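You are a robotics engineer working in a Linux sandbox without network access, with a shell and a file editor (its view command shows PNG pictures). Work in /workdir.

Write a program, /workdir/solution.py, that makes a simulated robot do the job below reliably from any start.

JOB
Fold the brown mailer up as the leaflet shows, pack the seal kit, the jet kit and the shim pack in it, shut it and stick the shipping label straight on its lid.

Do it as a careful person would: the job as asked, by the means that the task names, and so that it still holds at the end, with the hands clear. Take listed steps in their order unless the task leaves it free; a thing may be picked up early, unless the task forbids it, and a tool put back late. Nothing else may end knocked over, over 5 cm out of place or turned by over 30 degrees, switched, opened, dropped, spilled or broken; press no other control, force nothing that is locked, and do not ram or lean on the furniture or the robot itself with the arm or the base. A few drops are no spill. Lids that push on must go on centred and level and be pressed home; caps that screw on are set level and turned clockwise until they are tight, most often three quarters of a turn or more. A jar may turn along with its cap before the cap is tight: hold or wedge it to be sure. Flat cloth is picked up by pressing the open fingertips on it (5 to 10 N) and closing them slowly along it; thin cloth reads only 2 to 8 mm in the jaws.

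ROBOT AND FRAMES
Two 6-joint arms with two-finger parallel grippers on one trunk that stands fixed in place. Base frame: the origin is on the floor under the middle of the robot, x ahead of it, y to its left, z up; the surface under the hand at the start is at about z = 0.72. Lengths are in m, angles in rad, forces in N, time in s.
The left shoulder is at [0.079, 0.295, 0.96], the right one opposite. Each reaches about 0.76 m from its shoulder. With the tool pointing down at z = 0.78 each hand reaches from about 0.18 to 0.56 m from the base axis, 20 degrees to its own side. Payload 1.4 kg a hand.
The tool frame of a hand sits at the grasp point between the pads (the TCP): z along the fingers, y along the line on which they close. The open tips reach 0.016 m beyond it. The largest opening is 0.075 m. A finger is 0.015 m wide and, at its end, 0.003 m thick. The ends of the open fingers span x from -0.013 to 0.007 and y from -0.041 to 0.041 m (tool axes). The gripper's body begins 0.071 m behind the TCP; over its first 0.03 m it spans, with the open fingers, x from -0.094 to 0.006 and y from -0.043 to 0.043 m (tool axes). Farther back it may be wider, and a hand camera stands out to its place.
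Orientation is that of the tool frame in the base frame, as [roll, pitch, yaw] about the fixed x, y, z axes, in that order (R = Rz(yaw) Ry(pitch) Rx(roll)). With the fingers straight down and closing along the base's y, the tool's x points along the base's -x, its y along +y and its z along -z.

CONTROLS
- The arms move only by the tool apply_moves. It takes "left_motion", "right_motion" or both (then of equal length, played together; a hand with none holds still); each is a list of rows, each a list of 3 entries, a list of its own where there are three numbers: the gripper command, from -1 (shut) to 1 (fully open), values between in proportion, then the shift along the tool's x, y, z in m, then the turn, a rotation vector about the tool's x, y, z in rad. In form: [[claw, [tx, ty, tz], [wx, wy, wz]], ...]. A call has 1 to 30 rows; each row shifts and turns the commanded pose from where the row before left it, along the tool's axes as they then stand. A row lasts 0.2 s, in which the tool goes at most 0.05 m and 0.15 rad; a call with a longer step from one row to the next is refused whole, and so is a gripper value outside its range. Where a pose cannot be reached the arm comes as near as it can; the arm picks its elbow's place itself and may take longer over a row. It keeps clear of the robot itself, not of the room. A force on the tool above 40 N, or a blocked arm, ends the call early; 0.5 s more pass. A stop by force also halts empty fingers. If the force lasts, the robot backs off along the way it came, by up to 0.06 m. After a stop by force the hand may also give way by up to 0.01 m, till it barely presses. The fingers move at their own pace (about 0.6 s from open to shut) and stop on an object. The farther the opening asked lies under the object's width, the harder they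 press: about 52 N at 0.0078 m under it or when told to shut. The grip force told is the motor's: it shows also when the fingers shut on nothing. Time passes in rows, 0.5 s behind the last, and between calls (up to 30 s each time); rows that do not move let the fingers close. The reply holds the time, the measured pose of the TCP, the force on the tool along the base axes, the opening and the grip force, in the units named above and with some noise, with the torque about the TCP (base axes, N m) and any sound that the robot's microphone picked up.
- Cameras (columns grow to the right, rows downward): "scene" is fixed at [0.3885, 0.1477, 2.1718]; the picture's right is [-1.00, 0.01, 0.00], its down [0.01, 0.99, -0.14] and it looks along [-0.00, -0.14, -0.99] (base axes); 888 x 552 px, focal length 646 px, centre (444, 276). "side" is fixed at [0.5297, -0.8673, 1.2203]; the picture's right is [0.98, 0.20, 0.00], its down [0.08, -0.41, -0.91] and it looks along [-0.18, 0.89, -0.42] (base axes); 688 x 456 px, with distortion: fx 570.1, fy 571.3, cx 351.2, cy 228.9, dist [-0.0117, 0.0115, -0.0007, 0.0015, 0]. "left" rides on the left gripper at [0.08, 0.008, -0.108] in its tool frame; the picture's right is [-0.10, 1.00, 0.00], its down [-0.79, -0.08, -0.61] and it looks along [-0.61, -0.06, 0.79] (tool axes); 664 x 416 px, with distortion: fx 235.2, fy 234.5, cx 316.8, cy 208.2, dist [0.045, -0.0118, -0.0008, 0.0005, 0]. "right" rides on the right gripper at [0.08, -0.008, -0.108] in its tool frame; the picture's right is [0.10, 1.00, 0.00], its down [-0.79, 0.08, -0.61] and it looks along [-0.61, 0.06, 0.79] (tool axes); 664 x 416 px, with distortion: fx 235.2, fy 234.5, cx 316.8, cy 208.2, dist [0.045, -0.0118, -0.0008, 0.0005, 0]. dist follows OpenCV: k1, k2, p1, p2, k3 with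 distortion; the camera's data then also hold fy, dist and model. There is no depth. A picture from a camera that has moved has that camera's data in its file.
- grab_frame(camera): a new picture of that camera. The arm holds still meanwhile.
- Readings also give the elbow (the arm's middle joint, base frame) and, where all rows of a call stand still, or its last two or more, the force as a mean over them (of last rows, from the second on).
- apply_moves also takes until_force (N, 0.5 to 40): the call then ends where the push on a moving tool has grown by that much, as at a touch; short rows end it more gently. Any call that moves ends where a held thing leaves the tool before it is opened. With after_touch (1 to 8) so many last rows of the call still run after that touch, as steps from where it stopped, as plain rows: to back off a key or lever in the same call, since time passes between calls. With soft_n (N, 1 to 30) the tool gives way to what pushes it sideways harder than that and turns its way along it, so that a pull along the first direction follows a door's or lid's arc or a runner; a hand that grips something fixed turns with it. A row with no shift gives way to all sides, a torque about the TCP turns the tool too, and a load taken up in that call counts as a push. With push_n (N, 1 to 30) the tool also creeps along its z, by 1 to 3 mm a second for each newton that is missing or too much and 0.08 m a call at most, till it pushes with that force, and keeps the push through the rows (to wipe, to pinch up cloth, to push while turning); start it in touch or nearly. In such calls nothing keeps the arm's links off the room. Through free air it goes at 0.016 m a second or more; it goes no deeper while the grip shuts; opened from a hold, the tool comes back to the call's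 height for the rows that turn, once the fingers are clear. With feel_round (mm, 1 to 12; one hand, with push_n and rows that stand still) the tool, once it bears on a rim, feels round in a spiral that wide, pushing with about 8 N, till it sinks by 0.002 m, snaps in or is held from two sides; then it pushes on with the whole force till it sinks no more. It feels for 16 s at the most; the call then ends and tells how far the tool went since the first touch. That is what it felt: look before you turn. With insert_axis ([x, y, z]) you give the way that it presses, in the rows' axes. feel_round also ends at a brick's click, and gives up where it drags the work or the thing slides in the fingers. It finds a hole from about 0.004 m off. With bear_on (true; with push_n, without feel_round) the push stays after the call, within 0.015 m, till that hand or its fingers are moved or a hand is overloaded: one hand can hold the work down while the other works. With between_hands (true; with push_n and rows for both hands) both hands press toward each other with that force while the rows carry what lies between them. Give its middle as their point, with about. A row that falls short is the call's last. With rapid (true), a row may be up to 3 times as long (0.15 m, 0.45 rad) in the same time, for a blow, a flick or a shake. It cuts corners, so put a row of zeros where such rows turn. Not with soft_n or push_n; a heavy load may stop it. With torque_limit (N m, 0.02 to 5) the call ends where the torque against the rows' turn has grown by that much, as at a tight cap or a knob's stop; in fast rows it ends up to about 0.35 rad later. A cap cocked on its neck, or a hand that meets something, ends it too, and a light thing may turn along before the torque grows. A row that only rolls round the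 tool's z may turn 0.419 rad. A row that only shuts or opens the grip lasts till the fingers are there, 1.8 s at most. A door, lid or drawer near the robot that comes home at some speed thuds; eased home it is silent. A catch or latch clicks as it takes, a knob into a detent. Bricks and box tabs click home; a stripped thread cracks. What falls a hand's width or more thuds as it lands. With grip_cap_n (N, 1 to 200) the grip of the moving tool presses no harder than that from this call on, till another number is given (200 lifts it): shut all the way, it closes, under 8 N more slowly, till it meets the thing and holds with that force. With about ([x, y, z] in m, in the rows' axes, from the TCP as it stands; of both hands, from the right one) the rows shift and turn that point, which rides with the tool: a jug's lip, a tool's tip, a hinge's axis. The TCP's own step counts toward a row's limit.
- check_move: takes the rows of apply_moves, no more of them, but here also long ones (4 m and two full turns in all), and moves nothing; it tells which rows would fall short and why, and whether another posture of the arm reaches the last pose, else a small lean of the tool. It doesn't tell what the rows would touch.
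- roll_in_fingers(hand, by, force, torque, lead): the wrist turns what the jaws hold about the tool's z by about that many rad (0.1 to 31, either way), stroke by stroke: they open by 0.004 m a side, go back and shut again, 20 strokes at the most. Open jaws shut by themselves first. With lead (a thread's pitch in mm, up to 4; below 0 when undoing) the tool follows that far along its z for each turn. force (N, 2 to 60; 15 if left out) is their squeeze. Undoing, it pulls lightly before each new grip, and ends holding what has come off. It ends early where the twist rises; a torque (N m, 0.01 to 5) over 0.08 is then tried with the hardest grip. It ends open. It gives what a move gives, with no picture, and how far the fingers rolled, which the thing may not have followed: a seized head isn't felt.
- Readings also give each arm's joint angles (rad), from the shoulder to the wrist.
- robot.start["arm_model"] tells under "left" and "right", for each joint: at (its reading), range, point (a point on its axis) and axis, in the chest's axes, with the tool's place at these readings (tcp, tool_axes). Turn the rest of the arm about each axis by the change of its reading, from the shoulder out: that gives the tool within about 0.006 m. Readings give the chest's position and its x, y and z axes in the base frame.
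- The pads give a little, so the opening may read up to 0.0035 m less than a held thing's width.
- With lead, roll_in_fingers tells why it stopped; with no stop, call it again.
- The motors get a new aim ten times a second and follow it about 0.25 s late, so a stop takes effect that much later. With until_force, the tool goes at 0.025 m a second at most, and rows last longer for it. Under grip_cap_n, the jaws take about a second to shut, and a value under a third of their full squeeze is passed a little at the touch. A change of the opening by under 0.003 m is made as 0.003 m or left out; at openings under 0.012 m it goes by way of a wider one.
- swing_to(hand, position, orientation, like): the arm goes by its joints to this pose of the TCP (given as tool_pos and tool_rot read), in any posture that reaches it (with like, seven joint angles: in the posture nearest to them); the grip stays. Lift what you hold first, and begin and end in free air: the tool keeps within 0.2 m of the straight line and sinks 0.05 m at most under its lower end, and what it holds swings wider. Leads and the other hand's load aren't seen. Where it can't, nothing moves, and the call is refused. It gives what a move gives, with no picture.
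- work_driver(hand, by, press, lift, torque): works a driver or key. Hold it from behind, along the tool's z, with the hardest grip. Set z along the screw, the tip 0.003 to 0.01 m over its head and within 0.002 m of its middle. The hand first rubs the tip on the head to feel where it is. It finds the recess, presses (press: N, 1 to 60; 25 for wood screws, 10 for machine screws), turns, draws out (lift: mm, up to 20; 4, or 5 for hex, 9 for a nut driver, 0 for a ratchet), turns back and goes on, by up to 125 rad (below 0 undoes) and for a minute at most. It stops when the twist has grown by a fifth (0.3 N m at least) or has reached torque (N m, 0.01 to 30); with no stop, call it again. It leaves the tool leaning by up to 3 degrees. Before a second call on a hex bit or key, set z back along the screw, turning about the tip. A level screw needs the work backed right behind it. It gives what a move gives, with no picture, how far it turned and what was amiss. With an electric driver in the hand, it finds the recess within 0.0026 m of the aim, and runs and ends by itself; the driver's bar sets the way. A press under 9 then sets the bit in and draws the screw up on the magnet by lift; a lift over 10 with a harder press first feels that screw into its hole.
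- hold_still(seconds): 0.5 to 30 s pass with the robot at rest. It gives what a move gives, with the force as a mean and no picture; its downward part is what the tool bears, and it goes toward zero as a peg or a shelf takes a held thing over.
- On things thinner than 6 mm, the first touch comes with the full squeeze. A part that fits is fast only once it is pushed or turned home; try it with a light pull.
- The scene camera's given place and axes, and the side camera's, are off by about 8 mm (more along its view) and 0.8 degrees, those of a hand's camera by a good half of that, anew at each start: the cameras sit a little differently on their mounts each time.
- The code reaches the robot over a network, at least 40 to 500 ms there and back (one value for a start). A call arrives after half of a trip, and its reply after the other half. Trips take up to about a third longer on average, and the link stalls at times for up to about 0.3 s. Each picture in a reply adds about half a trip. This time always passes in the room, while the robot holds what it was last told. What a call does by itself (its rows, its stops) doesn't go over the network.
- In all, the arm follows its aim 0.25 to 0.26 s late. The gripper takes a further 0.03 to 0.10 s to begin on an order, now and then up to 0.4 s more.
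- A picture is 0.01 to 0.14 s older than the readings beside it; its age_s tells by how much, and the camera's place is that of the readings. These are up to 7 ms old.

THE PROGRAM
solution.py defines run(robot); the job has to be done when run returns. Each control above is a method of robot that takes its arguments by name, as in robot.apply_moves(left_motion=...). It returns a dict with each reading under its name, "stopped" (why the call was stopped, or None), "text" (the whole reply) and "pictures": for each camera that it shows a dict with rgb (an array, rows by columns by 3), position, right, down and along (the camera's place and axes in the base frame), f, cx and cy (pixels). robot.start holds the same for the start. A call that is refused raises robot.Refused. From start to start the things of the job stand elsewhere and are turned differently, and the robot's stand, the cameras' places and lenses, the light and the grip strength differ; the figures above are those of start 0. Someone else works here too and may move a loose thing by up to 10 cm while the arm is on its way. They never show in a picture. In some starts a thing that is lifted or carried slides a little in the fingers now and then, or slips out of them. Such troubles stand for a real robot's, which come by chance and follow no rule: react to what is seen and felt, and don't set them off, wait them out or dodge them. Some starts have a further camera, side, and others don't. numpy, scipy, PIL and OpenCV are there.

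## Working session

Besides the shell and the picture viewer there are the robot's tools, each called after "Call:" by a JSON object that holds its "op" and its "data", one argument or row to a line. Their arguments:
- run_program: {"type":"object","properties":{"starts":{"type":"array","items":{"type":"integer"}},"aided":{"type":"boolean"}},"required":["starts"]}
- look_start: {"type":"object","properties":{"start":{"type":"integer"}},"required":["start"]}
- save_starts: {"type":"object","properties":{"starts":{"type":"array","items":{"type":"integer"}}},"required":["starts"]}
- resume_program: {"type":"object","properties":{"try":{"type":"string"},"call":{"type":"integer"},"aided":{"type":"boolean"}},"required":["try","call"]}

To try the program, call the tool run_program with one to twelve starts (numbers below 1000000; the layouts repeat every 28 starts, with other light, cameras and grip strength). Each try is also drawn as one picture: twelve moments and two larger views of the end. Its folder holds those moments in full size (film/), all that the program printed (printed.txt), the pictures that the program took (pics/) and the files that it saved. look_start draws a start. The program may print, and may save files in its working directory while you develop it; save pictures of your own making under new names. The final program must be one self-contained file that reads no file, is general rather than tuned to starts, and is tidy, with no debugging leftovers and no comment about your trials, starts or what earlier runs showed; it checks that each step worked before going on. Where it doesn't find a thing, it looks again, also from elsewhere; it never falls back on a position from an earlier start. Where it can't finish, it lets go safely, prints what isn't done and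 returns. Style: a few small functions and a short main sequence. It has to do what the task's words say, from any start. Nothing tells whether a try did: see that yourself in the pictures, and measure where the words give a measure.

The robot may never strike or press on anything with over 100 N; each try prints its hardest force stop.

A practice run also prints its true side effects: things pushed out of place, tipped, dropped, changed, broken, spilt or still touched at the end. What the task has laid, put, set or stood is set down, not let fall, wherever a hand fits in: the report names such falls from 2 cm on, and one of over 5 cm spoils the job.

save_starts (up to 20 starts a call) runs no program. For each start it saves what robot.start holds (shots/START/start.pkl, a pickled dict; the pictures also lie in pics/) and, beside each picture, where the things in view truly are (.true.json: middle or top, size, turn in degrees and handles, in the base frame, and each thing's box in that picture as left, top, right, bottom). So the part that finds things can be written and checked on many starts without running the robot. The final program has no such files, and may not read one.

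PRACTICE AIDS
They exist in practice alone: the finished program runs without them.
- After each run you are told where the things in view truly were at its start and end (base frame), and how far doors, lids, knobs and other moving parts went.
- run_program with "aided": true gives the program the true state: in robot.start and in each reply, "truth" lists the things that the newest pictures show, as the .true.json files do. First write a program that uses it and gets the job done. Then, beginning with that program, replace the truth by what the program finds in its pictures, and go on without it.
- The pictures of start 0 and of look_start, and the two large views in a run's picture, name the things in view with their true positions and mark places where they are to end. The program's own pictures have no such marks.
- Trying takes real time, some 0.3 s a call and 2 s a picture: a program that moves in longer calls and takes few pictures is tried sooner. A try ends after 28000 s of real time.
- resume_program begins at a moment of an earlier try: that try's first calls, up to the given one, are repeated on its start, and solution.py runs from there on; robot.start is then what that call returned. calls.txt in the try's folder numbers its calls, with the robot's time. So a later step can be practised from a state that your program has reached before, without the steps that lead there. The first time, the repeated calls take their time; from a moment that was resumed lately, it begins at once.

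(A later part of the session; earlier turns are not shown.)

```bash
cd /workdir; cat src/f_prepare.py src/h_finish.py
```

```text
# ---------------------------------------------------------------- making ready

def calibrate(bot):
    """Find the blank, and from pictures of it learn where the cameras and the fingertips truly are."""
    views = []
    for u, v, z, R in [(.25, 0, .17, lambda s: along(s, 20)), (.15, 0, .11, lambda s: across(s, 0, 35)),
                       (.18, .12, .12, lambda s: across(s, 0, 20)), (.14, .12, .2, lambda s: along(s, 35, 0, 45)),
                       (.14, .05, .22, lambda s: along(s, 40, 30))]:
        centre = (np.clip(bot.state['x'], .33, .38), np.clip(bot.state['y'], -.08, .02), SQUARE)
        bot.go({s: [at((s * u, v, z), R(s)), at((s * u, v, z), R(s), rows=2)] for s in HAND}, dict.fromkeys(HAND, centre))
        if not views:
            views.append(bot.view())
            pose, _ = search(views[0], views[0].card, outlines({}), (.4, -.05, 0), .3, np.arange(-180, 180, 3), .005, border=3)
            bot.state.update(zip(POSE_SPREAD, pose))
        views += [bot.view(s) for s in HAND]
    state, spread = bot.state, {**POSE_SPREAD, **spread_of('scene', [.01] * 3 + [.8] * 3)}
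    for name in HAND.values():
        mount = mount_shift([view for view in views if view.name == name])
        state.update(spread_of(name, [0] * 7 + [-1, .9, 0, 0, 0, *mount]))
        spread.update(spread_of(name, [.004, .004, .002, .4, .4, .4, .6, .4, .5, 2, 2, 4]))
    bot.state, agreeing = fit(views, state, spread, (30, 30, 20, 12, 8, 5, 3, 3))
    for arm in bot.arms.values():
        fix = corrections(bot.state, arm.name)
        arm.shift, arm.offset = fix[:3], np.radians(fix[6:12])
    bot.table = table_outline(views[0].aim(bot.state))
    return min(agreeing) > 25


def sight(bot, view, name):
    """The pose of that thing, if all of it is in this picture."""
    if name == 'label':
        pose, outline = find_label(view, (.5, -.38, 0), .25, 90), LABEL + FEEDER_TOP * Z
    elif name == 'board':
        pose = board_under_kits(view, bot.state) if bot.board_home is None else find_board(view, bot.state, bot.things[name], .2)
        outline = BOARD[0]
    else:
        pose, outline = find_kit(view, name, (.45, .2, 0), .4), block(*KITS[name], PLANK, PLANK + KIT_HEIGHT)[0]
    return pose if pose is not None and view.shows(place(outline, pose)) else None


def survey(bot, *names):
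    """Find these things with the arms in one place after another: by the scene camera, failing that by the hands' cameras."""
    missing = list(names)
    for s, (x, u) in product((None, -1, 1), ((.26, .11), (.22, .48), (.33, .25))):
        bot.travel({side: at((x, -side * u, .25), rz(SQUARE) @ across(side, 10, 10), .05) for side in HAND})
        view = bot.view(s)
        if s is None:
            bot.table = cv2.convexHull(np.vstack([bot.table, table_outline(view)]))
            view.crop(bot.table, [np.vstack([arm.chain(arm.q)[2], arm.tip(arm.q)[0]]) for arm in bot.arms.values()])
        for name in list(missing):
            pose = sight(bot, view, name)
            if pose is not None:
                bot.things[name] = pose
                missing.remove(name)
        if not missing:
            return
    raise GiveUp(f'the {missing[0]} is not to be seen')


def size_up(bot):
    if not (calibrate(bot) or calibrate(bot)):
        raise GiveUp('the blank is not to be seen')
    survey(bot, 'label', 'board')
    bot.line = np.clip(feeder_side(bot.things['label']) + .31, -.04, .09)


def near(pose, target, distance, angle):
    return np.linalg.norm(pose[:2] - target[:2]) < distance and abs(wrap(pose[2] - target[2])) < angle


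def confirmed(bot, name, seen, angle=180):
    """The thing's pose as a hand's camera has seen it from near; failing that, the one on which two surveys agree."""
    pose = bot.things[name]
    if seen is not None and near(seen, pose, .027, angle):
        return seen
    if name in bot.doubted and near(bot.doubted.pop(name), pose, .008, 4):
        return pose
    bot.doubted[name] = pose
    raise Upset(f'the {name} is not where it was')


def path(pose, target, n=6):
    return np.linspace(pose, [*target[:2], pose[2] + wrap(target[2] - pose[2])], n)


def rail_grip(pose, end, sign, z=.017, gap=0, **options):
    """The left hand at the board's rail, towards that end of it, leaning as far as its reach asks."""
    tip = place((end * .04, RAIL, z), pose) - TABLE * Z
    ray, direction = tip[:2] - shoulder(-1), pose[2] + 90 - sign * 90
    lean = np.interp(np.linalg.norm(ray), [.4, .56], [6, 35])
    ahead = ray @ [cos(direction), sin(direction)] / np.linalg.norm(ray)
    return at(tip, heading(direction, lean * np.clip(3 * ahead, -.5, 1)), gap, **options)


def slide_board(bot, target):
    """Take the board by its rail and slide it there."""
    def ways(end, sign):
        poses = path(bot.things['board'], target)
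        over, down = (rail_grip(poses[0], end, sign, z, .036, pace=pace) for z, pace in ((.11, .035), (.017, .015)))
        return [[over, replace(over, rows=2)], [down, replace(down, rows=3), replace(down, gap=0, rows=5)],
                [rail_grip(pose, end, sign, pace=.015) for pose in [*poses, poses[-1], poses[-1]]],
                [rail_grip(poses[-1], end, sign, z, .036, rows=3) for z in (.017, .12)]]

    def radius(end):
        return np.linalg.norm(rail_grip(bot.things['board'], end, 1).tip[:2] - shoulder(-1))

    outward = 1 if cos(path(bot.things['board'], target, 3)[1, 2] + 10) > 0 else -1
    options = [(end, sign) for sign in (outward, -outward) for end in sorted((1, -1), key=radius)]
    bot.move(-1, bot.rise(-1))
    option = next((option for option in options if bot.can(-1, sum(ways(*option), []), WORLD)), None)
    if option is None:
        raise GiveUp('the board is out of reach')
    bot.move(-1, ways(*option)[0], WORLD)
    seen = confirmed(bot, 'board', find_board(bot.view(-1), bot.state, bot.things['board'], .03), 6)
    rail = rz(seen[2]) @ U                  # the hand's camera may not see both of its ends
    bot.things['board'] = seen = seen - rail * (rail @ (seen - bot.things['board']))
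    _, grip, slide, leave = ways(*option)
    bot.move(-1, grip, WORLD, cap=30)
    if not .006 < bot.width(-1) < .018:
        raise Upset('missed the rail')
    if bot.board_home is None:
        bot.board_home = seen
    bot.things['board'] = target
    bot.move(-1, slide, WORLD)
    pull = np.zeros(3)
    for _ in range(4):
        lag = (slide[-1].tip - place(bot.felt(-1), bot.pose)) * [1, 1, 0]
        if np.linalg.norm(lag) > .006:
            pull += 170 * lag
            bot.move(-1, [replace(slide[-1], force=pull.copy(), rows=3)], WORLD)
    bot.move(-1, [replace(slide[-1], rows=2)] + leave, WORLD, cap=200)


def bring_board(bot, target, distance, angle):
    for tries_left in range(4, -1, -1):
        if near(bot.things['board'], target, distance, angle):
            return
        if not tries_left:
            raise GiveUp('the board does not move')
        try:
            slide_board(bot, target)
        except Upset:
            bot.back_off()
        survey(bot, 'board')


def park_board(bot):
    bring_board(bot, parking(bot.things['board'], bot.line, bot.table), .018, 8)
    bot.look()


def put_board_back(bot):
    if bot.board_home is not None:
        x, y = rim_of(BOARD[0], bot.board_home)
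        room = (y + np.maximum(x - .49, 0) * 5).min() - .135
        if room < bot.state['y']:
            bring_mailer(bot, bot.state['x'], room - .005)
        survey(bot, 'board')
        bring_board(bot, bot.board_home, .02, 10)


def drag(bot, target):
    """Press two closed grippers on the blank, or on the shut box, and slide it there."""
    def stance(s, pose, z=0., **options):
        tip = place(points[s] + z * Z, pose) - TABLE * Z
        out, front = np.interp(s * tip[1], [-.05, .15], [10, 25]), np.interp(tip[0], [.3, .52], [0, 28])
        return at(tip, rz(SQUARE) @ across(s, out, front), 0, **options)

    poses = path(bot.pose, target, 4)
    x, y, yaw = bot.pose
    if bot.state['lid'] > 45:
        points = {s: (s * .085, 0, LID_TOP) for s in HAND}
    elif bot.state['back wall'] > 5:
        points = {s: (s * .145, 0, .003) for s in HAND}
    else:
        points = {s: rz(-yaw) @ (max(.04, .31 - x), -s * .11 - y / 4, .003) for s in HAND}
    ways = {s: bot.rise(s, .12, WORLD) + [stance(s, poses[0], .09), stance(s, poses[0], .012), stance(s, poses[0], pace=.01),
                                          stance(s, poses[0], force=-10 * Z)] for s in HAND}
    bot.go(ways, dict.fromkeys(HAND, WORLD))
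    bot.state.update(zip(POSE_SPREAD, poses[-1]))
    pulls, poses = dict.fromkeys(HAND, 0), [*poses[1:], poses[-1]]
    for _ in range(4):
        lags = {s: rz(target[2]) @ (points[s] - bot.felt(s)) * [1, 1, 0] for s in HAND}
        lags = {s: lag * (np.linalg.norm(lag) > .004) for s, lag in lags.items()}
        if not np.any(list(lags.values())):
            break
        pulls = {s: .8 * pulls[s] + 4 * lag / (np.linalg.norm(lag) + .006) for s, lag in lags.items()}
        bot.go({s: [stance(s, pose, force=pulls[s] - 10 * Z, rows=3, pace=.015) for pose in poses] for s in HAND},
               dict.fromkeys(HAND, WORLD))
        poses = poses[-1:]


def bring_mailer(bot, x, y=None):
    target = np.array([x, bot.line if y is None else y, SQUARE])
    bot.until(lambda: near(bot.pose, target, .012, 3.5), lambda: drag(bot, target), [], 'the mailer does not move', 7)


def table_front(bot):
    return next(x for x in np.arange(.05, .4, .004) if cv2.pointPolygonTest(bot.table, (x, bot.line), False) > 0)


# ---------------------------------------------------------------- packing, shutting, labelling

SLOTS = {'seal kit': .054, 'jet kit': -.055, 'shim pack': 0}
GATE = (-.25, -.02, .12)                    # the way to and from the box leads round its left wing


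def kit_grip(bot, kit):
    """How the left hand is to stand at this kit, in the kit's frame."""
    pose = bot.things[kit]
    ray = pose[:2] - shoulder(-1)
    bearing = np.degrees(np.arctan2(ray[1], ray[0])) - pose[2]
    direction = bearing - 10 + wrap(10 - bearing, 180)
    for tilt in 0, 8, 16, 24:
        for way in direction, direction + 180:
            R = heading(way, 32, tilt * np.sign(wrap(bearing - way)))
            if bot.can(-1, [at((0, 0, .12), R), at(rz(bearing) @ (.012, 0, .015), R)], pose):
                return R
    raise GiveUp(f'the {kit} is out of reach')


def fetch_kit(bot, kit):
    """Pick the kit up; gives the hand's waypoint at it."""
    gap = KITS[kit][1] + .022
    bot.stand_back([1], *bot.pose[:2])
    bot.move(-1, bot.rise(-1, .12) + [at(GATE, across(1, 0, 32), gap)])
    R = kit_grip(bot, kit)
    bot.move(-1, [at((0, 0, .115), R, gap), at((0, 0, .115), R, gap, rows=2)], bot.things[kit])
    on_board = cv2.pointPolygonTest(place(BOARD[0], bot.things['board'])[:, :2].astype(np.float32), bot.things[kit][:2], False) > 0
    seen = confirmed(bot, kit, find_kit(bot.view(-1), kit, bot.things[kit], .03, PLANK * on_board))
    bot.things[kit] = np.array([*seen[:2], bot.things[kit][2] + wrap(seen[2] - bot.things[kit][2], 180)])
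    down = at((0, 0, PLANK * on_board + .004), R, gap, pace=.01)
    bot.move(-1, [down.shifted(.03 * Z, pace=.02), down.shifted(.03 * Z, rows=2), down, replace(down, rows=3),
                  replace(down, gap=0, rows=6)], bot.things[kit], cap=15)
    if abs(bot.width(-1) - KITS[kit][1]) > .008:
        raise Upset(f'missed the {kit}')
    return down


def stow_kit(bot, kit, down):
    u, gap = SLOTS[kit], KITS[kit][1] + .007
    R, z = across(1, -12 * np.sign(u), 32), .012 if u else .016
    bot.move(-1, [down.shifted(.03 * Z, gap=0, pace=.015), down.shifted(.1 * Z, gap=0, pace=.035)], bot.things[kit])
    bot.move(-1, [at(GATE, R, 0), at((u, -.003, .105), R, 0), at((u, -.003, .105), R, 0, rows=2)])
    bot.move(-1, [at((u, -.003, .035), R, 0, pace=.02), at((u, -.003, z), R, 0, pace=.008), at((u, -.003, z), R, 0, rows=2),
                  at((u, -.003, z), R, gap, rows=4)])
    bot.move(-1, [at((u, -.003, .04), R, gap, pace=.015), at((u, -.003, .11), R, gap), at((-.17, -.003, .12), R, gap)], cap=200)


def packed(bot, kit):
    """Whether the kit, as last seen, lies in the box."""
    u, v, _ = rz(-bot.state['yaw']) @ (bot.things[kit] - bot.pose)
    return abs(u) < .085 and abs(v) < .045


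def pack(bot):
    survey(bot, *KITS)
    for kit in KITS:
        def act():
            try:
                stow_kit(bot, kit, fetch_kit(bot, kit))
            except Upset:
                if abs(bot.width(-1) - KITS[kit][1]) < .008 and not bot.arms[-1].gap:
                    bot.move(-1, [bot.here(-1, (0, 0, .02 - bot.here(-1).tip[2]), pace=.01)])
                bot.back_off()
            survey(bot, *KITS)

        bot.until(lambda: packed(bot, kit), act, [], f'the {kit} does not go in', 4)


def tuck_grip(bot, s, gap=0, r=.044, u=.012, turned=0, **options):
    return pinch('tuck', {**bot.state, 'back wall': 90, 'tuck': bot.state['tuck'] + turned}, s * u, .2515 + r,
                 -V * cos(40) - s * U * sin(40), V * sin(40) - s * U * cos(40), gap, **options)


def take_tuck(bot, s):
    """Hold the upright lid by its tuck flap, and press the box down by it."""
    opened = tuck_grip(bot, s, .045)
    bot.move(s, bot.rise(s, .16) + [at((s * .16, 0, .26), opened.R, .045), tuck_grip(bot, s, .045, .085, .045), replace(opened, rows=4),
                                    replace(opened, rows=2), tuck_grip(bot, s, rows=4), tuck_grip(bot, s, force=-8 * Z)], cap=200)
    if not .001 < bot.width(s) < .007:
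        raise Upset('missed the tuck flap')


def leave_tuck(bot, s):
    bot.move(s, [tuck_grip(bot, s, rows=2), tuck_grip(bot, s, .045, rows=3), tuck_grip(bot, s, .045, .085, .055),
                 at((s * .2, 0, .24), along(s, 50), .05)])


def fold_wing(bot, s):
    """Sweep the wing forward with one finger, then squeeze it against the lid so that it stays folded."""
    name = HAND[s] + ' wing'

    def finger(u, v, gap=.052, z=.142, **options):
        return at((s * u, v, z), along(s, 57), gap, -V, **options)

    def arc(a):
        return finger(.0915 + .046 * cos(a) + .003 * sin(a), .0615 - .046 * sin(a) + .005 * cos(a),
                      force=-3 * (V * cos(a) + s * U * sin(a)), pace=.012)

    def squeeze(gap, u=.06, **options):
        return finger(u, np.interp(gap, [.03, .045, OPEN], [.064, .069, .074]) - gap, gap, **options)

    def act():
        take_tuck(bot, -s)
        bot.move(s, [finger(.18, 0, z=.19), finger(.18, .078, z=.175), finger(.14, .078)])
        bot.move(s, [arc(a) for a in (0, 20, 40, 60, 75, 90)])
        bot.move(s, [squeeze(.045, .064, force=2 * (V - s * U), pace=.01), squeeze(.045, .064, force=2 * (V - s * U))])
        bot.move(s, [squeeze(gap) for gap in np.linspace(.04, .02, 5)] + [squeeze(.02, rows=4)])
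        if bot.width(s) > .04:
            raise Upset('the wing is wedged between the fingers')
        bot.move(s, [squeeze(.02, rows=40)])     # the crease takes its set slowly
        bot.move(s, [squeeze(gap) for gap in (.037, .047, .06, OPEN, OPEN)] + [squeeze(OPEN, .08, z=.195, pace=.015), squeeze(OPEN, .17, z=.195)])
        bot.state[name] = 87
        leave_tuck(bot, -s)

    bot.until(lambda: bot.state[name] > 77, act, [angles(name, 0, 110), angles('lid', -20, 20)], f'the {name} does not fold')


def on_tuck(lid, tuck, r, force=0, lean=45, gap=0, height=0, finger=-V, **options):
    """A right finger pushes on the tuck flap, r from its crease."""
    tip = on_panel('tuck', {'back wall': 90, 'lid': lid, 'tuck': tuck}, .008, .2515 + r, -HALF - height)
    return at(tip, along(1, 20, lean), gap, finger, force=-force * (V * cos(lid + tuck) + Z * sin(lid + tuck)), **options)


def lid_root(lid, force=0, height=0, **options):
    """The left fingertips push on the lid's outside, near its crease."""
    tip = on_panel('lid', {'back wall': 90, 'lid': lid}, -.012, .1556, -HALF)
    return at(tip + height * Z, along(-1, 45, -8), 0, force=-force * (Z + .5 * cos(lid) * V), **options)


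def bend_tuck(bot):
    """Turn the tuck flap over and let go, so that it stays half folded."""
    upper = partial(on_tuck, finger=V)

    def act():
        take_tuck(bot, 1)
        bot.move(1, [tuck_grip(bot, 1, turned=a, force=-4 * Z) for a in np.linspace(0, 75 - bot.state['tuck'], 6)])
        bot.state['tuck'] = 53
        bot.move(1, [upper(2, 82, .044, 3.1, 72, .016, rows=2), upper(5, 96, .044, 4.8, 58, .03)])
        bot.move(1, [upper(0, 70, .044, 1.7, 55, .03, pace=.012), upper(0, 50, .05, 0, 45, .03), upper(0, 50, .1, 0, 45, .03)])

    bot.until(lambda: bot.state['tuck'] > 34, act, [angles('tuck', 0, 70), angles('lid', -10, 20)], 'the tuck flap does not fold')


def touch_tuck(bot, r, gap=0):
    """Set a fingertip on the half folded tuck flap."""
    lid, tuck = bot.state['lid'], min(bot.state['tuck'], 55)
    over = on_tuck(lid, tuck, r, 0, 28, gap, .04)
    bot.move(1, bot.rise(1, over.tip[2] + .02) + [over.shifted(.02 * Z), over, replace(over, rows=2),
                                                  on_tuck(lid, tuck, r, 0, 28, gap, .002, pace=.01)])


def crease_lid(bot):
    """Push the lid half down by the root of its tuck flap and let it come back: from then on it moves easily."""
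    def act():
        touch_tuck(bot, .02)
        bot.move(1, [on_tuck(a, 70, .02, 3.8, 30 + a / 3, pace=.008) for a in [*np.linspace(bot.state['lid'] + 4, 43, 4), 43]])
        bot.move(1, [on_tuck(30, 60, .02, 1.3, 38, pace=.012), on_tuck(20, 55, .02, 0, 35), on_tuck(20, 55, .02, 0, 35, height=.04)])
        bot.state.update({'lid': 20, 'tuck': 53})

    bot.until(lambda: bot.state['lid'] > 13, act, [angles('lid', 0, 50), angles('tuck', 30, 70)], 'the lid does not fold')


def shut_lid(bot):
    """The left hand holds the box down. One right finger bends the tuck flap under, and the other pushes the lid down after it."""
    def fork(lid, tuck, gap, on_flap, on_top):
        way = on_tuck(lid, tuck, .036, on_flap, min(lid + tuck, 136) / 4 + 8, gap, rows=3)
        return replace(way, force=way.force - on_top * (V * cos(lid) + Z * sin(lid)))

    def top(lid, lean, gap, force=0, **options):
        return at(on_panel('lid', {'back wall': 90, 'lid': lid}, .008, .2235, -HALF), along(1, 20, lean), gap, V, force=-force * Z, **options)

    def act():
        rest = bot.state['lid']
        touch_tuck(bot, .036, .048)
        bot.move(1, [on_tuck(a, 64, .036, .09 * (a - rest), 20 + a / 3, .048, pace=.008) for a in np.linspace(rest, 44, 4)[1:]])
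        bot.state['lid'] = 44
        bot.move(-1, [lid_root(44, rows=3).shifted((-.12, .02, .09)), lid_root(44, 0, .04), lid_root(44, 0, .04, rows=2),
                      lid_root(44, 0, .008, pace=.015), lid_root(44, 5, pace=.006)])
        for stage in [(42, 76, .048, 3, 0), (42, 90, .048, 4.5, 0), (44, 103, .042, 5, 0), (49, 110, .036, 5, 1.5),
                      (56, 111, .036, 4.5, 2.5), (63, 110, .036, 4.5, 2.5), (70, 108, .036, 4, 2.5)]:
            bot.go({1: [fork(*stage)], -1: [lid_root(max(stage[0], 47), 7, rows=3)]})
        for lid, lean, gap, force in (71, 28, .042, 3), (75, 15, .055, 4), (90, 15, .055, 6):
            bot.go({1: [top(lid, lean, gap, force, rows=3)], -1: [lid_root(lid, 5, rows=3)]})
        bot.state.update({'lid': 90, 'tuck': 90, 'left wing': 90, 'right wing': 90})
        bot.go({1: [top(90, 15, .055, 12, rows=3), top(90, 15, .055, 12, rows=25)], -1: [lid_root(90, rows=2), lid_root(90, 0, .08)]})
        bot.move(1, [top(90, 15, .055, rows=3), top(90, 15, .055).shifted(.05 * Z, pace=.01)])

    choices = [[{'lid': lid, 'tuck': 55} for lid in range(0, 91, 5)] + [{'lid': lid, 'tuck': 95} for lid in range(70, 91, 5)]]
    bot.until(lambda: bot.state['lid'] > 84 and bot.state['tuck'] > 75, act, choices, 'the lid does not stay shut', 4)


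LABEL_SPOT = np.array([.02, 0, 90])         # the label's pose on the lid, as the leaflet shows it


def label_grip(x, z, gap, pitch, yaw, **options):
    return at((x, 0, z), rz(yaw) @ level(pitch), gap, **options)


def peel_label(bot):
    """Pinch the label where it stands out from the feeder, and lift it off. Gives the fingers' pitch and yaw against it."""
    def ways(pitch, yaw):
        return [label_grip(x, FEEDER_TOP + z, gap, pitch, yaw, **options) for x, z, gap, options in [
            (-.065, .09, .03, {}), (-.065, .015, .03, {}), (-.033, 0, .03, {'pace': .012}), (-.033, 0, .03, {'rows': 3}),
            (-.033, 0, 0, {'rows': 4}), (-.04, .015, 0, {'pace': .005}), (-.05, .09, 0, {})]]

    ray = bot.things['label'][:2] - shoulder(1)
    stand = (*bot.things['label'][:2], np.degrees(np.arctan2(ray[1], ray[0])))
    over = at((-.03, 0, FEEDER_TOP + .09), heading(0, np.interp(np.linalg.norm(ray), [.45, .6], [20, 40])), .03)
    bot.move(1, bot.rise(1, .17, stand) + [over, replace(over, rows=2)], stand)
    seen = confirmed(bot, 'label', find_label(bot.view(1), bot.things['label'], .03, 18))
    grips = sorted(((pitch, yaw) for pitch in (25, 32, 40, 46) for yaw in range(0, -41, -10)), key=lambda g: g[0] - g[1])
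    grip = next((grip for grip in grips if bot.can(1, ways(*grip), seen)), None)
    if grip is None:
        raise GiveUp('the label is out of reach')
    bot.move(1, ways(*grip), seen, cap=200)
    return grip


def on_lid(bot):
    return np.array([*place((*LABEL_SPOT[:2], 0), bot.pose)[:2], bot.state['yaw'] + LABEL_SPOT[2]])


def fetch_label(bot):
    """Bring the label over the lid and square its free end to it. Gives the hand's waypoints, and the pose to lead them by."""
    def hold(x, z, gap=0, steeper=0, **options):
        return label_grip(x, LID_TOP + z, gap, pitch + steeper, yaw, **options)

    bot.stand_back([-1], *bot.pose[:2])
    peeled, yaw = peel_label(bot)
    pitch = max(peeled + 8, 36)
    yaw *= cos(peeled) * cos(pitch)
    free_end = rectangle(.008, .024, -.03, .03)
    free_end[:, 2] = LID_TOP + .025 - free_end[:, 1] * sin(yaw) * sin(pitch) / cos(pitch)
    pose = target = on_lid(bot)
    bot.move(1, [hold(-.033, .09)], pose)
    for _ in range(3):
        bot.move(1, [hold(-.033, .07, pace=.015), hold(-.033, .07, rows=3)], pose)
        seen = find_label(bot.view(), target, .03, 24, 'card', free_end, 2, .6)
        if seen is None:
            break
        aside = rz(-target[2])[1] @ (place(free_end.mean(0), target) - place(free_end.mean(0), seen))
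        pose = np.array([*place((0, aside, 0), pose)[:2], pose[2] + target[2] - seen[2]])
        if abs(aside) < .004 and abs(target[2] - seen[2]) < 2.5:
            break
    return hold, pose


def dab(v, z=0, force=0, u=0, **options):
    return at((LABEL_SPOT[0] + u, v, LID_TOP + z), along(-1, 50, -22, 25), 0, force=-force * Z, **options)


def wipe(v, z=0, force=0, drag=0, **options):
    return at((LABEL_SPOT[0], v, LID_TOP + z), along(1, 25, 0, 45), 0, force=-force * Z - drag * V, **options)


def lay_label(bot, hold, pose):
    """The right hand lays the label on; the left presses it down and holds it while the right slides out."""
    bot.move(1, [hold(-.03, .025, pace=.008), hold(-.033, .004, pace=.006), hold(-.033, .004, rows=3)], pose)
    bot.move(-1, [dab(.035, .06), dab(.035, .015), dab(.035, pace=.008), dab(.035, 0, 8, rows=3), dab(.035, .01, rows=2),
                  dab(.018, .01), dab(.018, rows=2), dab(.018, 0, 8, rows=3), dab(.018, .01, rows=2),
                  dab(0, .01), dab(0, rows=2), dab(0, 0, 14, rows=3)])
    bot.move(1, [hold(-.033, .006, .01, rows=3), hold(-.055, .006, .01, 4, pace=.005), hold(-.055, .006, .01, 4, rows=3)], pose)
    bot.move(1, [hold(-.07, .006, .01, 12, pace=.01), hold(-.07, .025, .01, 12), hold(-.07, .035, .01, 12).shifted(-.07 * V)], pose)
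    bot.move(1, [wipe(-.04, .06).shifted(.07 * U)])
    bot.move(-1, [dab(0, rows=3), dab(0, .02, pace=.01)])


def wipe_label(bot):
    bot.move(-1, [dab(0, .05, u=-.08), dab(0, .012, u=-.08), dab(0, u=-.08, pace=.008), dab(0, 0, 15, u=-.08)])
    bot.move(1, [wipe(.02, .05), wipe(.035, .015), wipe(.035, pace=.008), wipe(.035, 0, 6), wipe(-.041, 0, 6, 5, pace=.008),
                 wipe(-.041, 0, 6, 5, rows=2), wipe(-.041, rows=2), wipe(-.041, .06)])
    bot.move(-1, [dab(0, u=-.08, rows=3), dab(0, .08, u=-.15)])


def stick_label(bot):
    seen = None
    for _ in range(4):
        wiped = True
        try:
            if seen is None:
                lay_label(bot, *fetch_label(bot))
            wipe_label(bot)
        except Upset:
            wiped = False
            bot.back_off()
        bot.look(angles('lid', 60, 95))
        seen = find_label(bot.view(), on_lid(bot), .05, 30, 'card', LABEL + LID_TOP * Z)
        if seen is None:
            survey(bot, 'label')
        elif wiped:
            break
    if seen is None or not near(seen, on_lid(bot), .015, 6):
        raise GiveUp('the label does not lie straight on the lid')


# ---------------------------------------------------------------- the job

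def both_sides(step):
    return lambda bot: [step(bot, s) for s in HAND]


STEPS = [
    ('find the things', size_up),
    ('slide the board out of the way', park_board),
    ('lay the blank square', lambda bot: bring_mailer(bot, np.clip(table_front(bot) + .15, .31, .335))),
    ('crease the inner walls', both_sides(bend_inner_wall)),
    ('fold the back ears', both_sides(fold_back_ear)),
    ('crease the back wall', crease_back_wall),
    ('fold the front wall', fold_front_wall),
    ('fold the front ears', both_sides(fold_front_ear)),
    ('square the blank again', lambda bot: bring_mailer(bot, .395, rolling_y(bot))),
    ('roll the left side', fold_left_side),
    ('roll the right side', fold_right_side),
    ('stand the box ready', ready_box),
    ('pack the kits', pack),
    ('fold the wings', both_sides(fold_wing)),
    ('crease the tuck flap', bend_tuck),
    ('crease the lid', crease_lid),
    ('shut the lid', shut_lid),
    ('stick the label on', stick_label),
    ('put the board back', put_board_back)]


def work(bot, steps):
    for i, (_, step) in enumerate(steps):
        try:
            step(bot)
        except (GiveUp, Upset, bot.robot.Refused) as reason:
            bot.back_off()
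            print(f'Stopped: {reason}. Not done:', '; '.join(name for name, _ in steps[i:]))
            return


def run(robot):
    bot = Bot(robot)
    work(bot, STEPS[:-1])
    work(bot, STEPS[-1:])
```

```bash
cd /workdir; cat src/c_see.py | sed -n 1,95p; cat src/d_find.py; grep -n "view" dev/mock2.py | cut -c1-220
```

```text
# ---------------------------------------------------------------- seeing

GREEN = np.float32([107, 140, 118])         # pictures are balanced so that the table has this colour


class View:
    """A picture, freed of distortion, with its camera. A hand's camera is placed by its arm's readings."""

    def __init__(self, picture, name, arm=None, q=None):
        self.name, self.arm = name, arm
        self.lens = np.array([[picture['f'], 0, picture['cx'] - .5],
                              [0, picture.get('fy', picture['f']), picture['cy'] - .5], [0, 0, 1]])
        rgb = np.ascontiguousarray(picture['rgb'])
        if 'dist' in picture:
            rgb = cv2.undistort(rgb, self.lens, np.array(picture['dist']))
        rgb = cv2.GaussianBlur(rgb.astype(np.float32), (0, 0), .6) + 10
        table = rgb[(rgb[..., 0] < .9 * rgb[..., 1]) & (rgb[..., 2] < rgb[..., 1])][::7]
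        self.rgb = rgb * GREEN / np.median(table, 0) if len(table) > 200 else rgb
        self.tint = np.log(self.rgb[..., 0] / self.rgb[..., 1])
        self.shade = np.log(self.rgb[..., 0])
        self.warmth = np.log(self.rgb[..., 1] / self.rgb[..., 2])
        self.card = np.clip((self.tint - .04) / .05, 0, 1) - np.clip((-.08 - self.tint) / .08, 0, 1)
        self.p = np.array(picture['position'])
        self.R = np.array([picture[k] for k in ('right', 'down', 'along')]).T
        if arm:
            p, R = arm.chain(q)[:2]
            self.p, self.R, self.q = R.T @ (self.p - p) - TIP * Z, R.T @ self.R, q + arm.sag(q)

    def aim(self, state):
        """Set the camera's true pose from the corrections in state."""
        fix = corrections(state, self.name)
        T = turn(np.radians(fix[3:6]))
        if self.arm:
            p, R = self.arm.chain(self.q + np.radians(fix[6:12]))[:2]
            self.eye, self.axes = fix[:3] + p + R @ (TIP * Z + T @ (self.p + fix[12:])), R @ T @ self.R
        else:
            self.eye, self.axes = fix[:3] + self.p, T @ self.R
        return self

    def rays(self, pixels):
        return np.c_[pixels, np.ones(len(pixels))] @ np.linalg.inv(self.lens).T @ self.axes.T

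    def project(self, points):
        d = (points - self.eye) @ self.axes
        return np.clip(d[..., :2] / np.maximum(d[..., 2:], .005), -9, 9) * self.lens[[0, 1], [0, 1]] + self.lens[:2, 2]

    def shows(self, points):
        pixels = self.project(points)
        return pixels.min() > 3 and (pixels < np.array(self.tint.shape[::-1]) - 4).all()

    def mask(self, polygons):
        return fill(self.tint.shape, [self.project(polygon) for polygon in polygons])

    def crop(self, table, limbs):
        """Grey out what lies off the table, and what the arms hide. A limb is a line of points."""
        keep = cv2.dilate(self.mask([np.c_[table[:, 0], np.full(len(table), TABLE)]]), np.ones((41, 41)))
        cv2.polylines(keep, [np.round(self.project(limb)).astype(np.int32) for limb in limbs], False, 0, 50)
        for image in self.rgb, self.tint, self.warmth, self.card:
            image[keep == 0] = 0
        return self


def corrections(state, name):
    """Of a camera: shift (3) and turn (3); of a hand's also its arm's joint offsets (6) and its mount's shift (3)."""
    return np.array([state.get((name, i), 0) for i in range(15)])


def fill(shape, polygons):
    mask = np.zeros(shape, np.float32)
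    for polygon in polygons:
        cv2.fillPoly(mask, [np.round(polygon * 16).astype(np.int32)], 1, cv2.LINE_8, 4)
    return mask


def sample(image, pixels):
    return cv2.remap(image, pixels.astype(np.float32), None, cv2.INTER_LINEAR)


def search(view, image, polygons, pose, span, yaws, cell=.004, height=0., border=0):
    """The pose within span of this one at which the polygons cover the most of image, and their mean cover.

    With a border (in cells), what lies in that band around them counts against the pose.
    """
    def flat(points):
        return (view.eye + (points - view.eye) * (view.eye[2] - TABLE - height) / (view.eye[2] - points[:, 2:]))[:, :2]
    shapes = [[(flat(place(p, (*pose[:2], yaw))) - pose[:2]) / cell for p in polygons] for yaw in yaws]
    r, n = int(max(np.abs(p).max() for shape in shapes for p in shape)) + border + 2, int(span / cell)
    steps = np.arange(-r - n, r + n + 1) * cell
    grid = np.stack(np.broadcast_arrays(pose[0] + steps, pose[1] + steps[:, None], TABLE + height), -1)
    top, best = sample(image, view.project(grid)), (-np.inf,)
    for yaw, shape in zip(yaws, shapes):
        mask = fill((2 * r + 1,) * 2, [p + r for p in shape])
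        disc = cv2.getStructuringElement(cv2.MORPH_ELLIPSE, (2 * border + 1,) * 2)
        _, score, _, (i, j) = cv2.minMaxLoc(cv2.matchTemplate(top, 2 * mask - cv2.dilate(mask, disc), cv2.TM_CCORR))
        best = max(best, (score, score / mask.sum(), pose[0] + (i - n) * cell, pose[1] + (j - n) * cell, yaw))
# ---------------------------------------------------------------- the other things

def block(length, width, z0, z1, v=0.):
    """The top and the sides of a block whose length lies along its own x."""
    low, top = (rectangle(-length / 2, length / 2, v - width / 2, v + width / 2, z) for z in (z0, z1))
    return [top] + [np.array([low[i - 1], low[i], top[i], top[i - 1]]) for i in range(4)]


KITS = {'seal kit': (.09, .052), 'jet kit': (.085, .05), 'shim pack': (.075, .045)}     # length, width
KIT_HEIGHT, PLANK, RAIL = .016, .012, .059
BOARD = block(.24, .13, 0, PLANK) + block(.24, .012, 0, .028, RAIL)
LABEL = rectangle(-.045, .045, -.03, .03)
FEEDER = rectangle(-.022, .097, -.06, .06)  # seen from the label, whose x points into the feeder
FEEDER_TOP = .075


def colour(view, thing):
    """How much each pixel looks like that thing, from 0 to 1."""
    light = view.rgb.min(-1) / GREEN[1]
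    return np.clip({'jet kit': (view.tint - .45) * 5, 'seal kit': (-.37 - view.tint) * 8,
                    'shim pack': np.minimum(view.warmth - view.tint - .45, view.tint + .2) * 5,
                    'label': np.minimum((light - 1.15) * 4, (.32 - np.abs(view.warmth)) * 10),
                    'wood': np.maximum(view.card, np.min([(view.tint + .05) * 25, (view.warmth - .09) * 25, (light - .9) * 5], 0)),
                    'feeder': np.minimum((.3 - np.abs(light - .62)) * 7, (.04 - view.warmth) * 20), 'card': view.card}[thing], 0, 1)


def locate(view, image, polygons, near, span, yaws, height, border=2):
    """A coarse and then a fine search. Gives the pose and its mean cover."""
    pose, _ = search(view, image, polygons, near, span, yaws, .004, height, border)
    return search(view, image, polygons, pose, .008, pose[2] + np.arange(-6, 6.1), .001, height, 2 * border)


def find_kit(view, kit, near, span, floor=PLANK):
    shape = block(*KITS[kit], floor, floor + KIT_HEIGHT)
    pose, cover = locate(view, colour(view, kit), shape, near, span, np.arange(-90, 90, 6), floor + KIT_HEIGHT)
    return pose if cover > .3 else None


def find_board(view, state, near, span):
    mailer = cv2.dilate(view.mask([place(outline, pose_of(state)) for outline in outlines(state)]), np.ones((7, 7)))
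    wood = colour(view, 'wood') * (1 - mailer)
    wood = cv2.morphologyEx(np.maximum(wood, colour(view, 'seal kit')), cv2.MORPH_CLOSE, np.ones((9, 9))) + np.minimum(view.card, 0)
    pose, cover = locate(view, wood, BOARD, near, span, near[2] + np.arange(-40, 41, 4), PLANK)
    return pose if cover > .5 else None


def board_under_kits(view, state):
    """The kits lie in a row on the board; seen from the jet kit towards the seal kit, the rail is on the left."""
    kits = [find_kit(view, kit, (.5, .3, 0), .3) for kit in KITS]
    if any(kit is None for kit in kits):
        return None
    row = kits[0] - kits[1]
    return find_board(view, state, np.array([*np.median(kits, 0)[:2], np.degrees(np.arctan2(row[1], row[0]))]), .08)


def find_label(view, near, span, swing, ground='feeder', shape=LABEL + FEEDER_TOP * Z, border=4, least=1):
    """The label, or that part of it, within span and swing of that pose: printed white paper with that ground around it."""
    white = cv2.morphologyEx(colour(view, 'label'), cv2.MORPH_CLOSE, np.ones((11 if view.arm else 5,) * 2))
    image = white - (1 - white) * np.maximum(colour(view, ground), .3 * np.abs(view.card))
    pose, cover = locate(view, image, [shape], near, span, near[2] + np.arange(-swing, swing, 6), shape[:, 2].mean(), border)
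    return pose if cover > least else None


def table_outline(view):
    """The convex outline of the green top."""
    grid = np.stack(np.broadcast_arrays(np.arange(.05, .8, .005), np.arange(-.9, .9, .005)[:, None], TABLE), -1)
    green = (sample(view.tint, view.project(grid)) < -.14).astype(np.uint8)
    _, parts, stats, _ = cv2.connectedComponentsWithStats(cv2.morphologyEx(green, cv2.MORPH_OPEN, np.ones((5, 5))))
    return cv2.convexHull(grid[(parts > 0) & (stats[parts, cv2.CC_STAT_AREA] > 600)][:, :2].astype(np.float32))


def rim_of(outline, pose):
    return place(np.linspace(outline, np.roll(outline, 1, 0), 7).reshape(-1, 3), pose).T[:2]


def feeder_side(label):
    """The y up to which the feeder is in the way of the folding."""
    x, y = rim_of(FEEDER, label)
    return (y - np.maximum(x - .5, 0)).max()


def parking(board, line, table):
    """The nearest pose at which the board is on the table, clear of the folding, and has its kits within reach."""
    def fault(pose):
        x, y = rim_of(BOARD[0], pose)
        kits = place([(u, -.01, 0) for u in (-.08, 0, .08)], pose)[:, :2] - shoulder(-1)
        radius = np.linalg.norm(kits, axis=1)
        reach = .475 + .1 * np.abs(kits @ [-sin(pose[2]), cos(pose[2])]) / radius
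        inset = min(cv2.pointPolygonTest(table, corner[:2], True) for corner in place(BOARD[0], pose))
        return np.maximum([np.minimum(line + .31 - y, .5 - x).max(), (line + .2 - y).max(), (radius - reach).max(),
                           .2 + .1 * abs(sin(pose[2])) - kits[:, 0].min(), -.02 - inset,
                           (x.max() - .61) * (pose != board).any()], 0).sum()
    moves = np.mgrid[-.22:.07:.02, -.04:.25:.02, -60:61:15].reshape(3, -1).T.round(3)
    return board + min(moves, key=lambda move: 20 * fault(board + move) + np.linalg.norm(move * [1, 1, .002]))


82:    robot=Robot(); Bot=g['Bot']; bot=Bot(robot); realview=bot.view(); V=g['View']
84:    def view(b,s=None): robot.grab_frame(''); return realview
85:    Bot.view=view
```

```bash
cd /workdir; dev/build; rm -rf tmp/src_110; cp -r src tmp/src_110; grep -c "" solution.py; grep -n "OPT\|truth\|open(" solution.py | head
```

```text
1717
```

Call:
{"op": "run_program", "data": {
  "starts": [100,121,104,105,106,107,108,109,110,111,112,113],
  "aided": false
}}

```text
start 100: the program ran to its end; ended at 1137 s after 541 calls; force stops 0; side effects: none; picture: runs/110_start100/film.png
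truly, at the start (base frame, m): brown mailer middle [0.309, -0.207, 0.721], turned -84.0 degrees; seal kit middle [0.447, 0.11, 0.74], turned 67.0 degrees; brown mailer inside top [0.313, -0.206, 0.723], turned -84.0 degrees; jet kit middle [0.299, 0.172, 0.74], turned 67.0 degrees; shim pack middle [0.373, 0.141, 0.74], turned 67.0 degrees; shipping label middle [0.429, -0.409, 0.795], turned -115.0 degrees; brown mailer front wall middle [0.213, -0.217, 0.721], turned to 0.0 degrees (shut 90.0, open 0.0); brown mailer left outer wall middle [0.293, -0.069, 0.721], turned to 0.0 degrees (shut 90.0, open 0.0); brown mailer back wall middle [0.405, -0.196, 0.721], turned to -0.0 degrees (shut 90.0, open 0.0); brown mailer left front ear middle [0.2, -0.091, 0.721], turned to -0.0 degrees (shut 90.0, open 0.0); brown mailer left wall top middle [0.289, -0.03, 0.721], turned to 0.0 degrees (shut 90.0, open 0.0); brown mailer left back ear middle [0.39, -0.069, 0.721], turned to 0.0 degrees (shut 90.0, open 0.0); brown mailer right outer wall middle [0.324, -0.345, 0.721], turned to 0.0 degrees (shut 90.0, open 0.0); brown mailer right front ear middle [0.228, -0.344, 0.721], turned to -0.0 degrees (shut 90.0, open 0.0); brown mailer left inner wall middle [0.285, 0.008, 0.721], turned to 0.0 degrees (shut 90.0, open 0.0); brown mailer right back ear middle [0.418, -0.323, 0.721], turned to 0.0 degrees (shut 90.0, open 0.0)
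truly, at the end (base frame, m): brown mailer middle [0.41, -0.095, 0.721], turned -93.0 degrees; seal kit middle [0.403, -0.147, 0.731], turned -3.0 degrees; brown mailer inside top [0.414, -0.095, 0.723], turned -93.0 degrees; jet kit middle [0.406, -0.035, 0.731], turned -3.0 degrees; shim pack middle [0.404, -0.089, 0.731], turned -4.0 degrees; shipping label middle [0.407, -0.11, 0.792], turned -94.0 degrees; label feeder middle [0.464, -0.425, 0.757], turned -115.0 degrees; brown mailer right wall top middle [0.404, -0.195, 0.792], turned to 93.6 degrees (shut 90.0, open 0.0); brown mailer right front ear middle [0.37, -0.193, 0.756], turned to 89.5 degrees (shut 90.0, open 0.0); brown mailer right outer wall middle [0.404, -0.198, 0.757], turned to 89.6 degrees (shut 90.0, open 0.0); brown mailer right inner wall middle [0.404, -0.191, 0.757], turned to 85.8 degrees (shut 90.0, open 0.0); brown mailer right lid wing middle [0.406, -0.186, 0.764], turned to 91.2 degrees (shut 90.0, open 0.0); brown mailer right back ear middle [0.438, -0.197, 0.755], turned to 89.6 degrees (shut 90.0, open 0.0); parts order board middle [0.374, 0.155, 0.734], turned -20.0 degrees
truly, parts that move: brown mailer front wall turns from 90 (shut) to 0 (open) degrees: 0 at the start, 0 to 140.3 on the way, 89.4 at the end; brown mailer left outer wall turns from 90 (shut) to 0 (open) degrees: 0 at the start, -0.1 to 90.5 on the way, 89.6 at the end; brown mailer back wall turns from 90 (shut) to 0 (open) degrees: -0 at the start, -0 to 92.2 on the way, 91.1 at the end; brown mailer left front ear turns from 90 (shut) to 0 (open) degrees: -0 at the start, -6.8 to 163.9 on the way, 89.5 at the end; brown mailer left wall top turns from 90 (shut) to 0 (open) degrees: 0 at the start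, -0.2 to 92.6 on the way, 92.4 at the end; brown mailer left back ear turns from 90 (shut) to 0 (open) degrees: 0 at the start, 0 to 172 on the way, 89.6 at the end; brown mailer right outer wall turns from 90 (shut) to 0 (open) degrees: 0 at the start, 0 to 90.4 on the way, 89.6 at the end; brown mailer right front ear turns from 90 (shut) to 0 (open) degrees: -0 at the start, -6.7 to 163.8 on the way, 89.5 at the end

start 121: the program ran to its end; ended at 1133 s after 448 calls; force stops 0; side effects: none; picture: runs/110_start121/film.png
truly, at the start (base frame, m): brown mailer middle [0.342, -0.149, 0.721], turned -90.0 degrees; seal kit middle [0.459, 0.145, 0.74], turned 15.0 degrees; brown mailer inside top [0.346, -0.149, 0.723], turned -90.0 degrees; jet kit middle [0.418, 0.3, 0.74], turned 15.0 degrees; shim pack middle [0.438, 0.223, 0.74], turned 15.0 degrees; shipping label middle [0.432, -0.39, 0.795], turned -120.0 degrees; brown mailer left inner wall middle [0.34, 0.067, 0.721], turned to 0.0 degrees (shut 90.0, open 0.0); brown mailer front wall middle [0.245, -0.15, 0.721], turned to 0.0 degrees (shut 90.0, open 0.0); brown mailer left wall top middle [0.34, 0.028, 0.721], turned to 0.0 degrees (shut 90.0, open 0.0); brown mailer left front ear middle [0.245, -0.023, 0.721], turned to -0.0 degrees (shut 90.0, open 0.0); brown mailer left outer wall middle [0.341, -0.01, 0.721], turned to 0.0 degrees (shut 90.0, open 0.0); brown mailer back wall middle [0.439, -0.149, 0.721], turned to -0.0 degrees (shut 90.0, open 0.0); parts order board middle [0.448, 0.225, 0.734], turned -75.0 degrees; brown mailer right front ear middle [0.247, -0.278, 0.721], turned to -0.0 degrees (shut 90.0, open 0.0); brown mailer right outer wall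 middle [0.343, -0.288, 0.721], turned to 0.0 degrees (shut 90.0, open 0.0); brown mailer left back ear middle [0.436, -0.021, 0.721], turned to 0.0 degrees (shut 90.0, open 0.0)
truly, at the end (base frame, m): brown mailer middle [0.404, -0.044, 0.721], turned -91.0 degrees; seal kit middle [0.396, -0.097, 0.731], turned -1.0 degrees; brown mailer inside top [0.408, -0.044, 0.723], turned -91.0 degrees; jet kit middle [0.396, 0.015, 0.731], turned -1.0 degrees; shim pack middle [0.394, -0.041, 0.731], turned -1.0 degrees; shipping label middle [0.403, -0.062, 0.792], turned -92.0 degrees; brown mailer right wall top middle [0.402, -0.144, 0.792], turned to 92.8 degrees (shut 90.0, open 0.0); brown mailer left wall top middle [0.406, 0.056, 0.792], turned to 92.7 degrees (shut 90.0, open 0.0); brown mailer front wall middle [0.342, -0.043, 0.757], turned to 89.4 degrees (shut 90.0, open 0.0); brown mailer lid middle [0.405, -0.044, 0.79], turned to 91.5 degrees (shut 90.0, open 0.0); brown mailer tuck flap middle [0.345, -0.043, 0.756], turned to 88.1 degrees (shut 90.0, open 0.0); brown mailer right front ear middle [0.368, -0.144, 0.756], turned to 89.6 degrees (shut 90.0, open 0.0); brown mailer left front ear middle [0.372, 0.057, 0.756], turned to 89.6 degrees (shut 90.0, open 0.0); brown mailer right lid wing middle [0.404, -0.135, 0.764], turned to 91.5 degrees (shut 90.0, open 0.0); brown mailer right inner wall middle [0.402, -0.141, 0.757], turned to 86.6 degrees (shut 90.0, open 0.0); brown mailer right outer wall middle [0.402, -0.148, 0.757], turned to 89.6 degrees (shut 90.0, open 0.0)
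truly, parts that move: brown mailer left inner wall turns from 90 (shut) to 0 (open) degrees: 0 at the start, 0 to 120.9 on the way, 86.7 at the end; brown mailer front wall turns from 90 (shut) to 0 (open) degrees: 0 at the start, 0 to 141.1 on the way, 89.4 at the end; brown mailer left wall top turns from 90 (shut) to 0 (open) degrees: 0 at the start, 0 to 92.8 on the way, 92.7 at the end; brown mailer left front ear turns from 90 (shut) to 0 (open) degrees: -0 at the start, -8.3 to 163.9 on the way, 89.6 at the end; brown mailer left outer wall turns from 90 (shut) to 0 (open) degrees: 0 at the start, -0.1 to 90.7 on the way, 89.6 at the end; brown mailer back wall turns from 90 (shut) to 0 (open) degrees: -0 at the start, -0 to 92.2 on the way, 91.1 at the end; brown mailer right front ear turns from 90 (shut) to 0 (open) degrees: -0 at the start, -8.3 to 163.9 on the way, 89.6 at the end; brown mailer right outer wall turns from 90 (shut) to 0 (open) degrees: 0 at the start, -8.4 to 90.4 on the way, 89.6 at the end

start 104: the program ran to its end; ended at 959 s after 392 calls; force stops 0; side effects: none; picture: runs/110_start104/film.png
truly, at the start (base frame, m): brown mailer middle [0.307, -0.126, 0.721], turned -91.0 degrees; seal kit middle [0.515, 0.381, 0.74], turned 171.0 degrees; brown mailer inside top [0.311, -0.126, 0.723], turned -91.0 degrees; jet kit middle [0.489, 0.224, 0.74], turned 171.0 degrees; shim pack middle [0.502, 0.303, 0.74], turned 171.0 degrees; shipping label middle [0.499, -0.444, 0.795], turned -72.0 degrees; brown mailer back wall middle [0.404, -0.129, 0.721], turned to -0.0 degrees (shut 90.0, open 0.0); brown mailer front wall middle [0.21, -0.124, 0.721], turned to 0.0 degrees (shut 90.0, open 0.0);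 brown mailer left outer wall middle [0.311, 0.013, 0.721], turned to 0.0 degrees (shut 90.0, open 0.0); brown mailer left back ear middle [0.406, -0.001, 0.721], turned to 0.0 degrees (shut 90.0, open 0.0); brown mailer left front ear middle [0.215, 0.004, 0.721], turned to 0.0 degrees (shut 90.0, open 0.0); brown mailer right outer wall middle [0.304, -0.265, 0.721], turned to 0.0 degrees (shut 90.0, open 0.0); brown mailer left wall top middle [0.311, 0.052, 0.721], turned to 0.0 degrees (shut 90.0, open 0.0); brown mailer right back ear middle [0.4, -0.256, 0.721], turned to 0.0 degrees (shut 90.0, open 0.0); brown mailer right front ear middle [0.208, -0.251, 0.721], turned to 0.0 degrees (shut 90.0, open 0.0); brown mailer lid middle [0.499, -0.131, 0.721], turned to -0.0 degrees (shut 90.0, open 0.0)
truly, at the end (base frame, m): brown mailer middle [0.418, -0.07, 0.721], turned -79.0 degrees; seal kit middle [0.512, 0.391, 0.74], turned 171.0 degrees; brown mailer inside top [0.422, -0.07, 0.723], turned -79.0 degrees; jet kit middle [0.487, 0.233, 0.74], turned 171.0 degrees; shim pack middle [0.5, 0.312, 0.74], turned 171.0 degrees; shipping label middle [0.499, -0.444, 0.795], turned -72.0 degrees; brown mailer tuck flap middle [0.491, -0.057, 0.944], turned to -0.3 degrees (shut 90.0, open 0.0); brown mailer left inner wall middle [0.388, 0.091, 0.776], turned to 62.9 degrees (shut 90.0, open 0.0); brown mailer left lid wing middle [0.464, 0.059, 0.853], turned to 0.0 degrees (shut 90.0, open 0.0); brown mailer front wall middle [0.358, -0.082, 0.757], turned to 89.6 degrees (shut 90.0, open 0.0); brown mailer right wall top middle [0.437, -0.169, 0.793], turned to 87.4 degrees (shut 90.0, open 0.0); brown mailer left front ear middle [0.366, 0.022, 0.756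], turned to 89.4 degrees (shut 90.0, open 0.0); brown mailer lid middle [0.486, -0.058, 0.852], turned to -0.2 degrees (shut 90.0, open 0.0); brown mailer left wall top middle [0.386, 0.101, 0.741], turned to 35.0 degrees (shut 90.0, open 0.0); brown mailer right front ear middle [0.404, -0.175, 0.756], turned to 89.5 degrees (shut 90.0, open 0.0); brown mailer right lid wing middle [0.508, -0.174, 0.853], turned to 0.0 degrees (shut 90.0, open 0.0)
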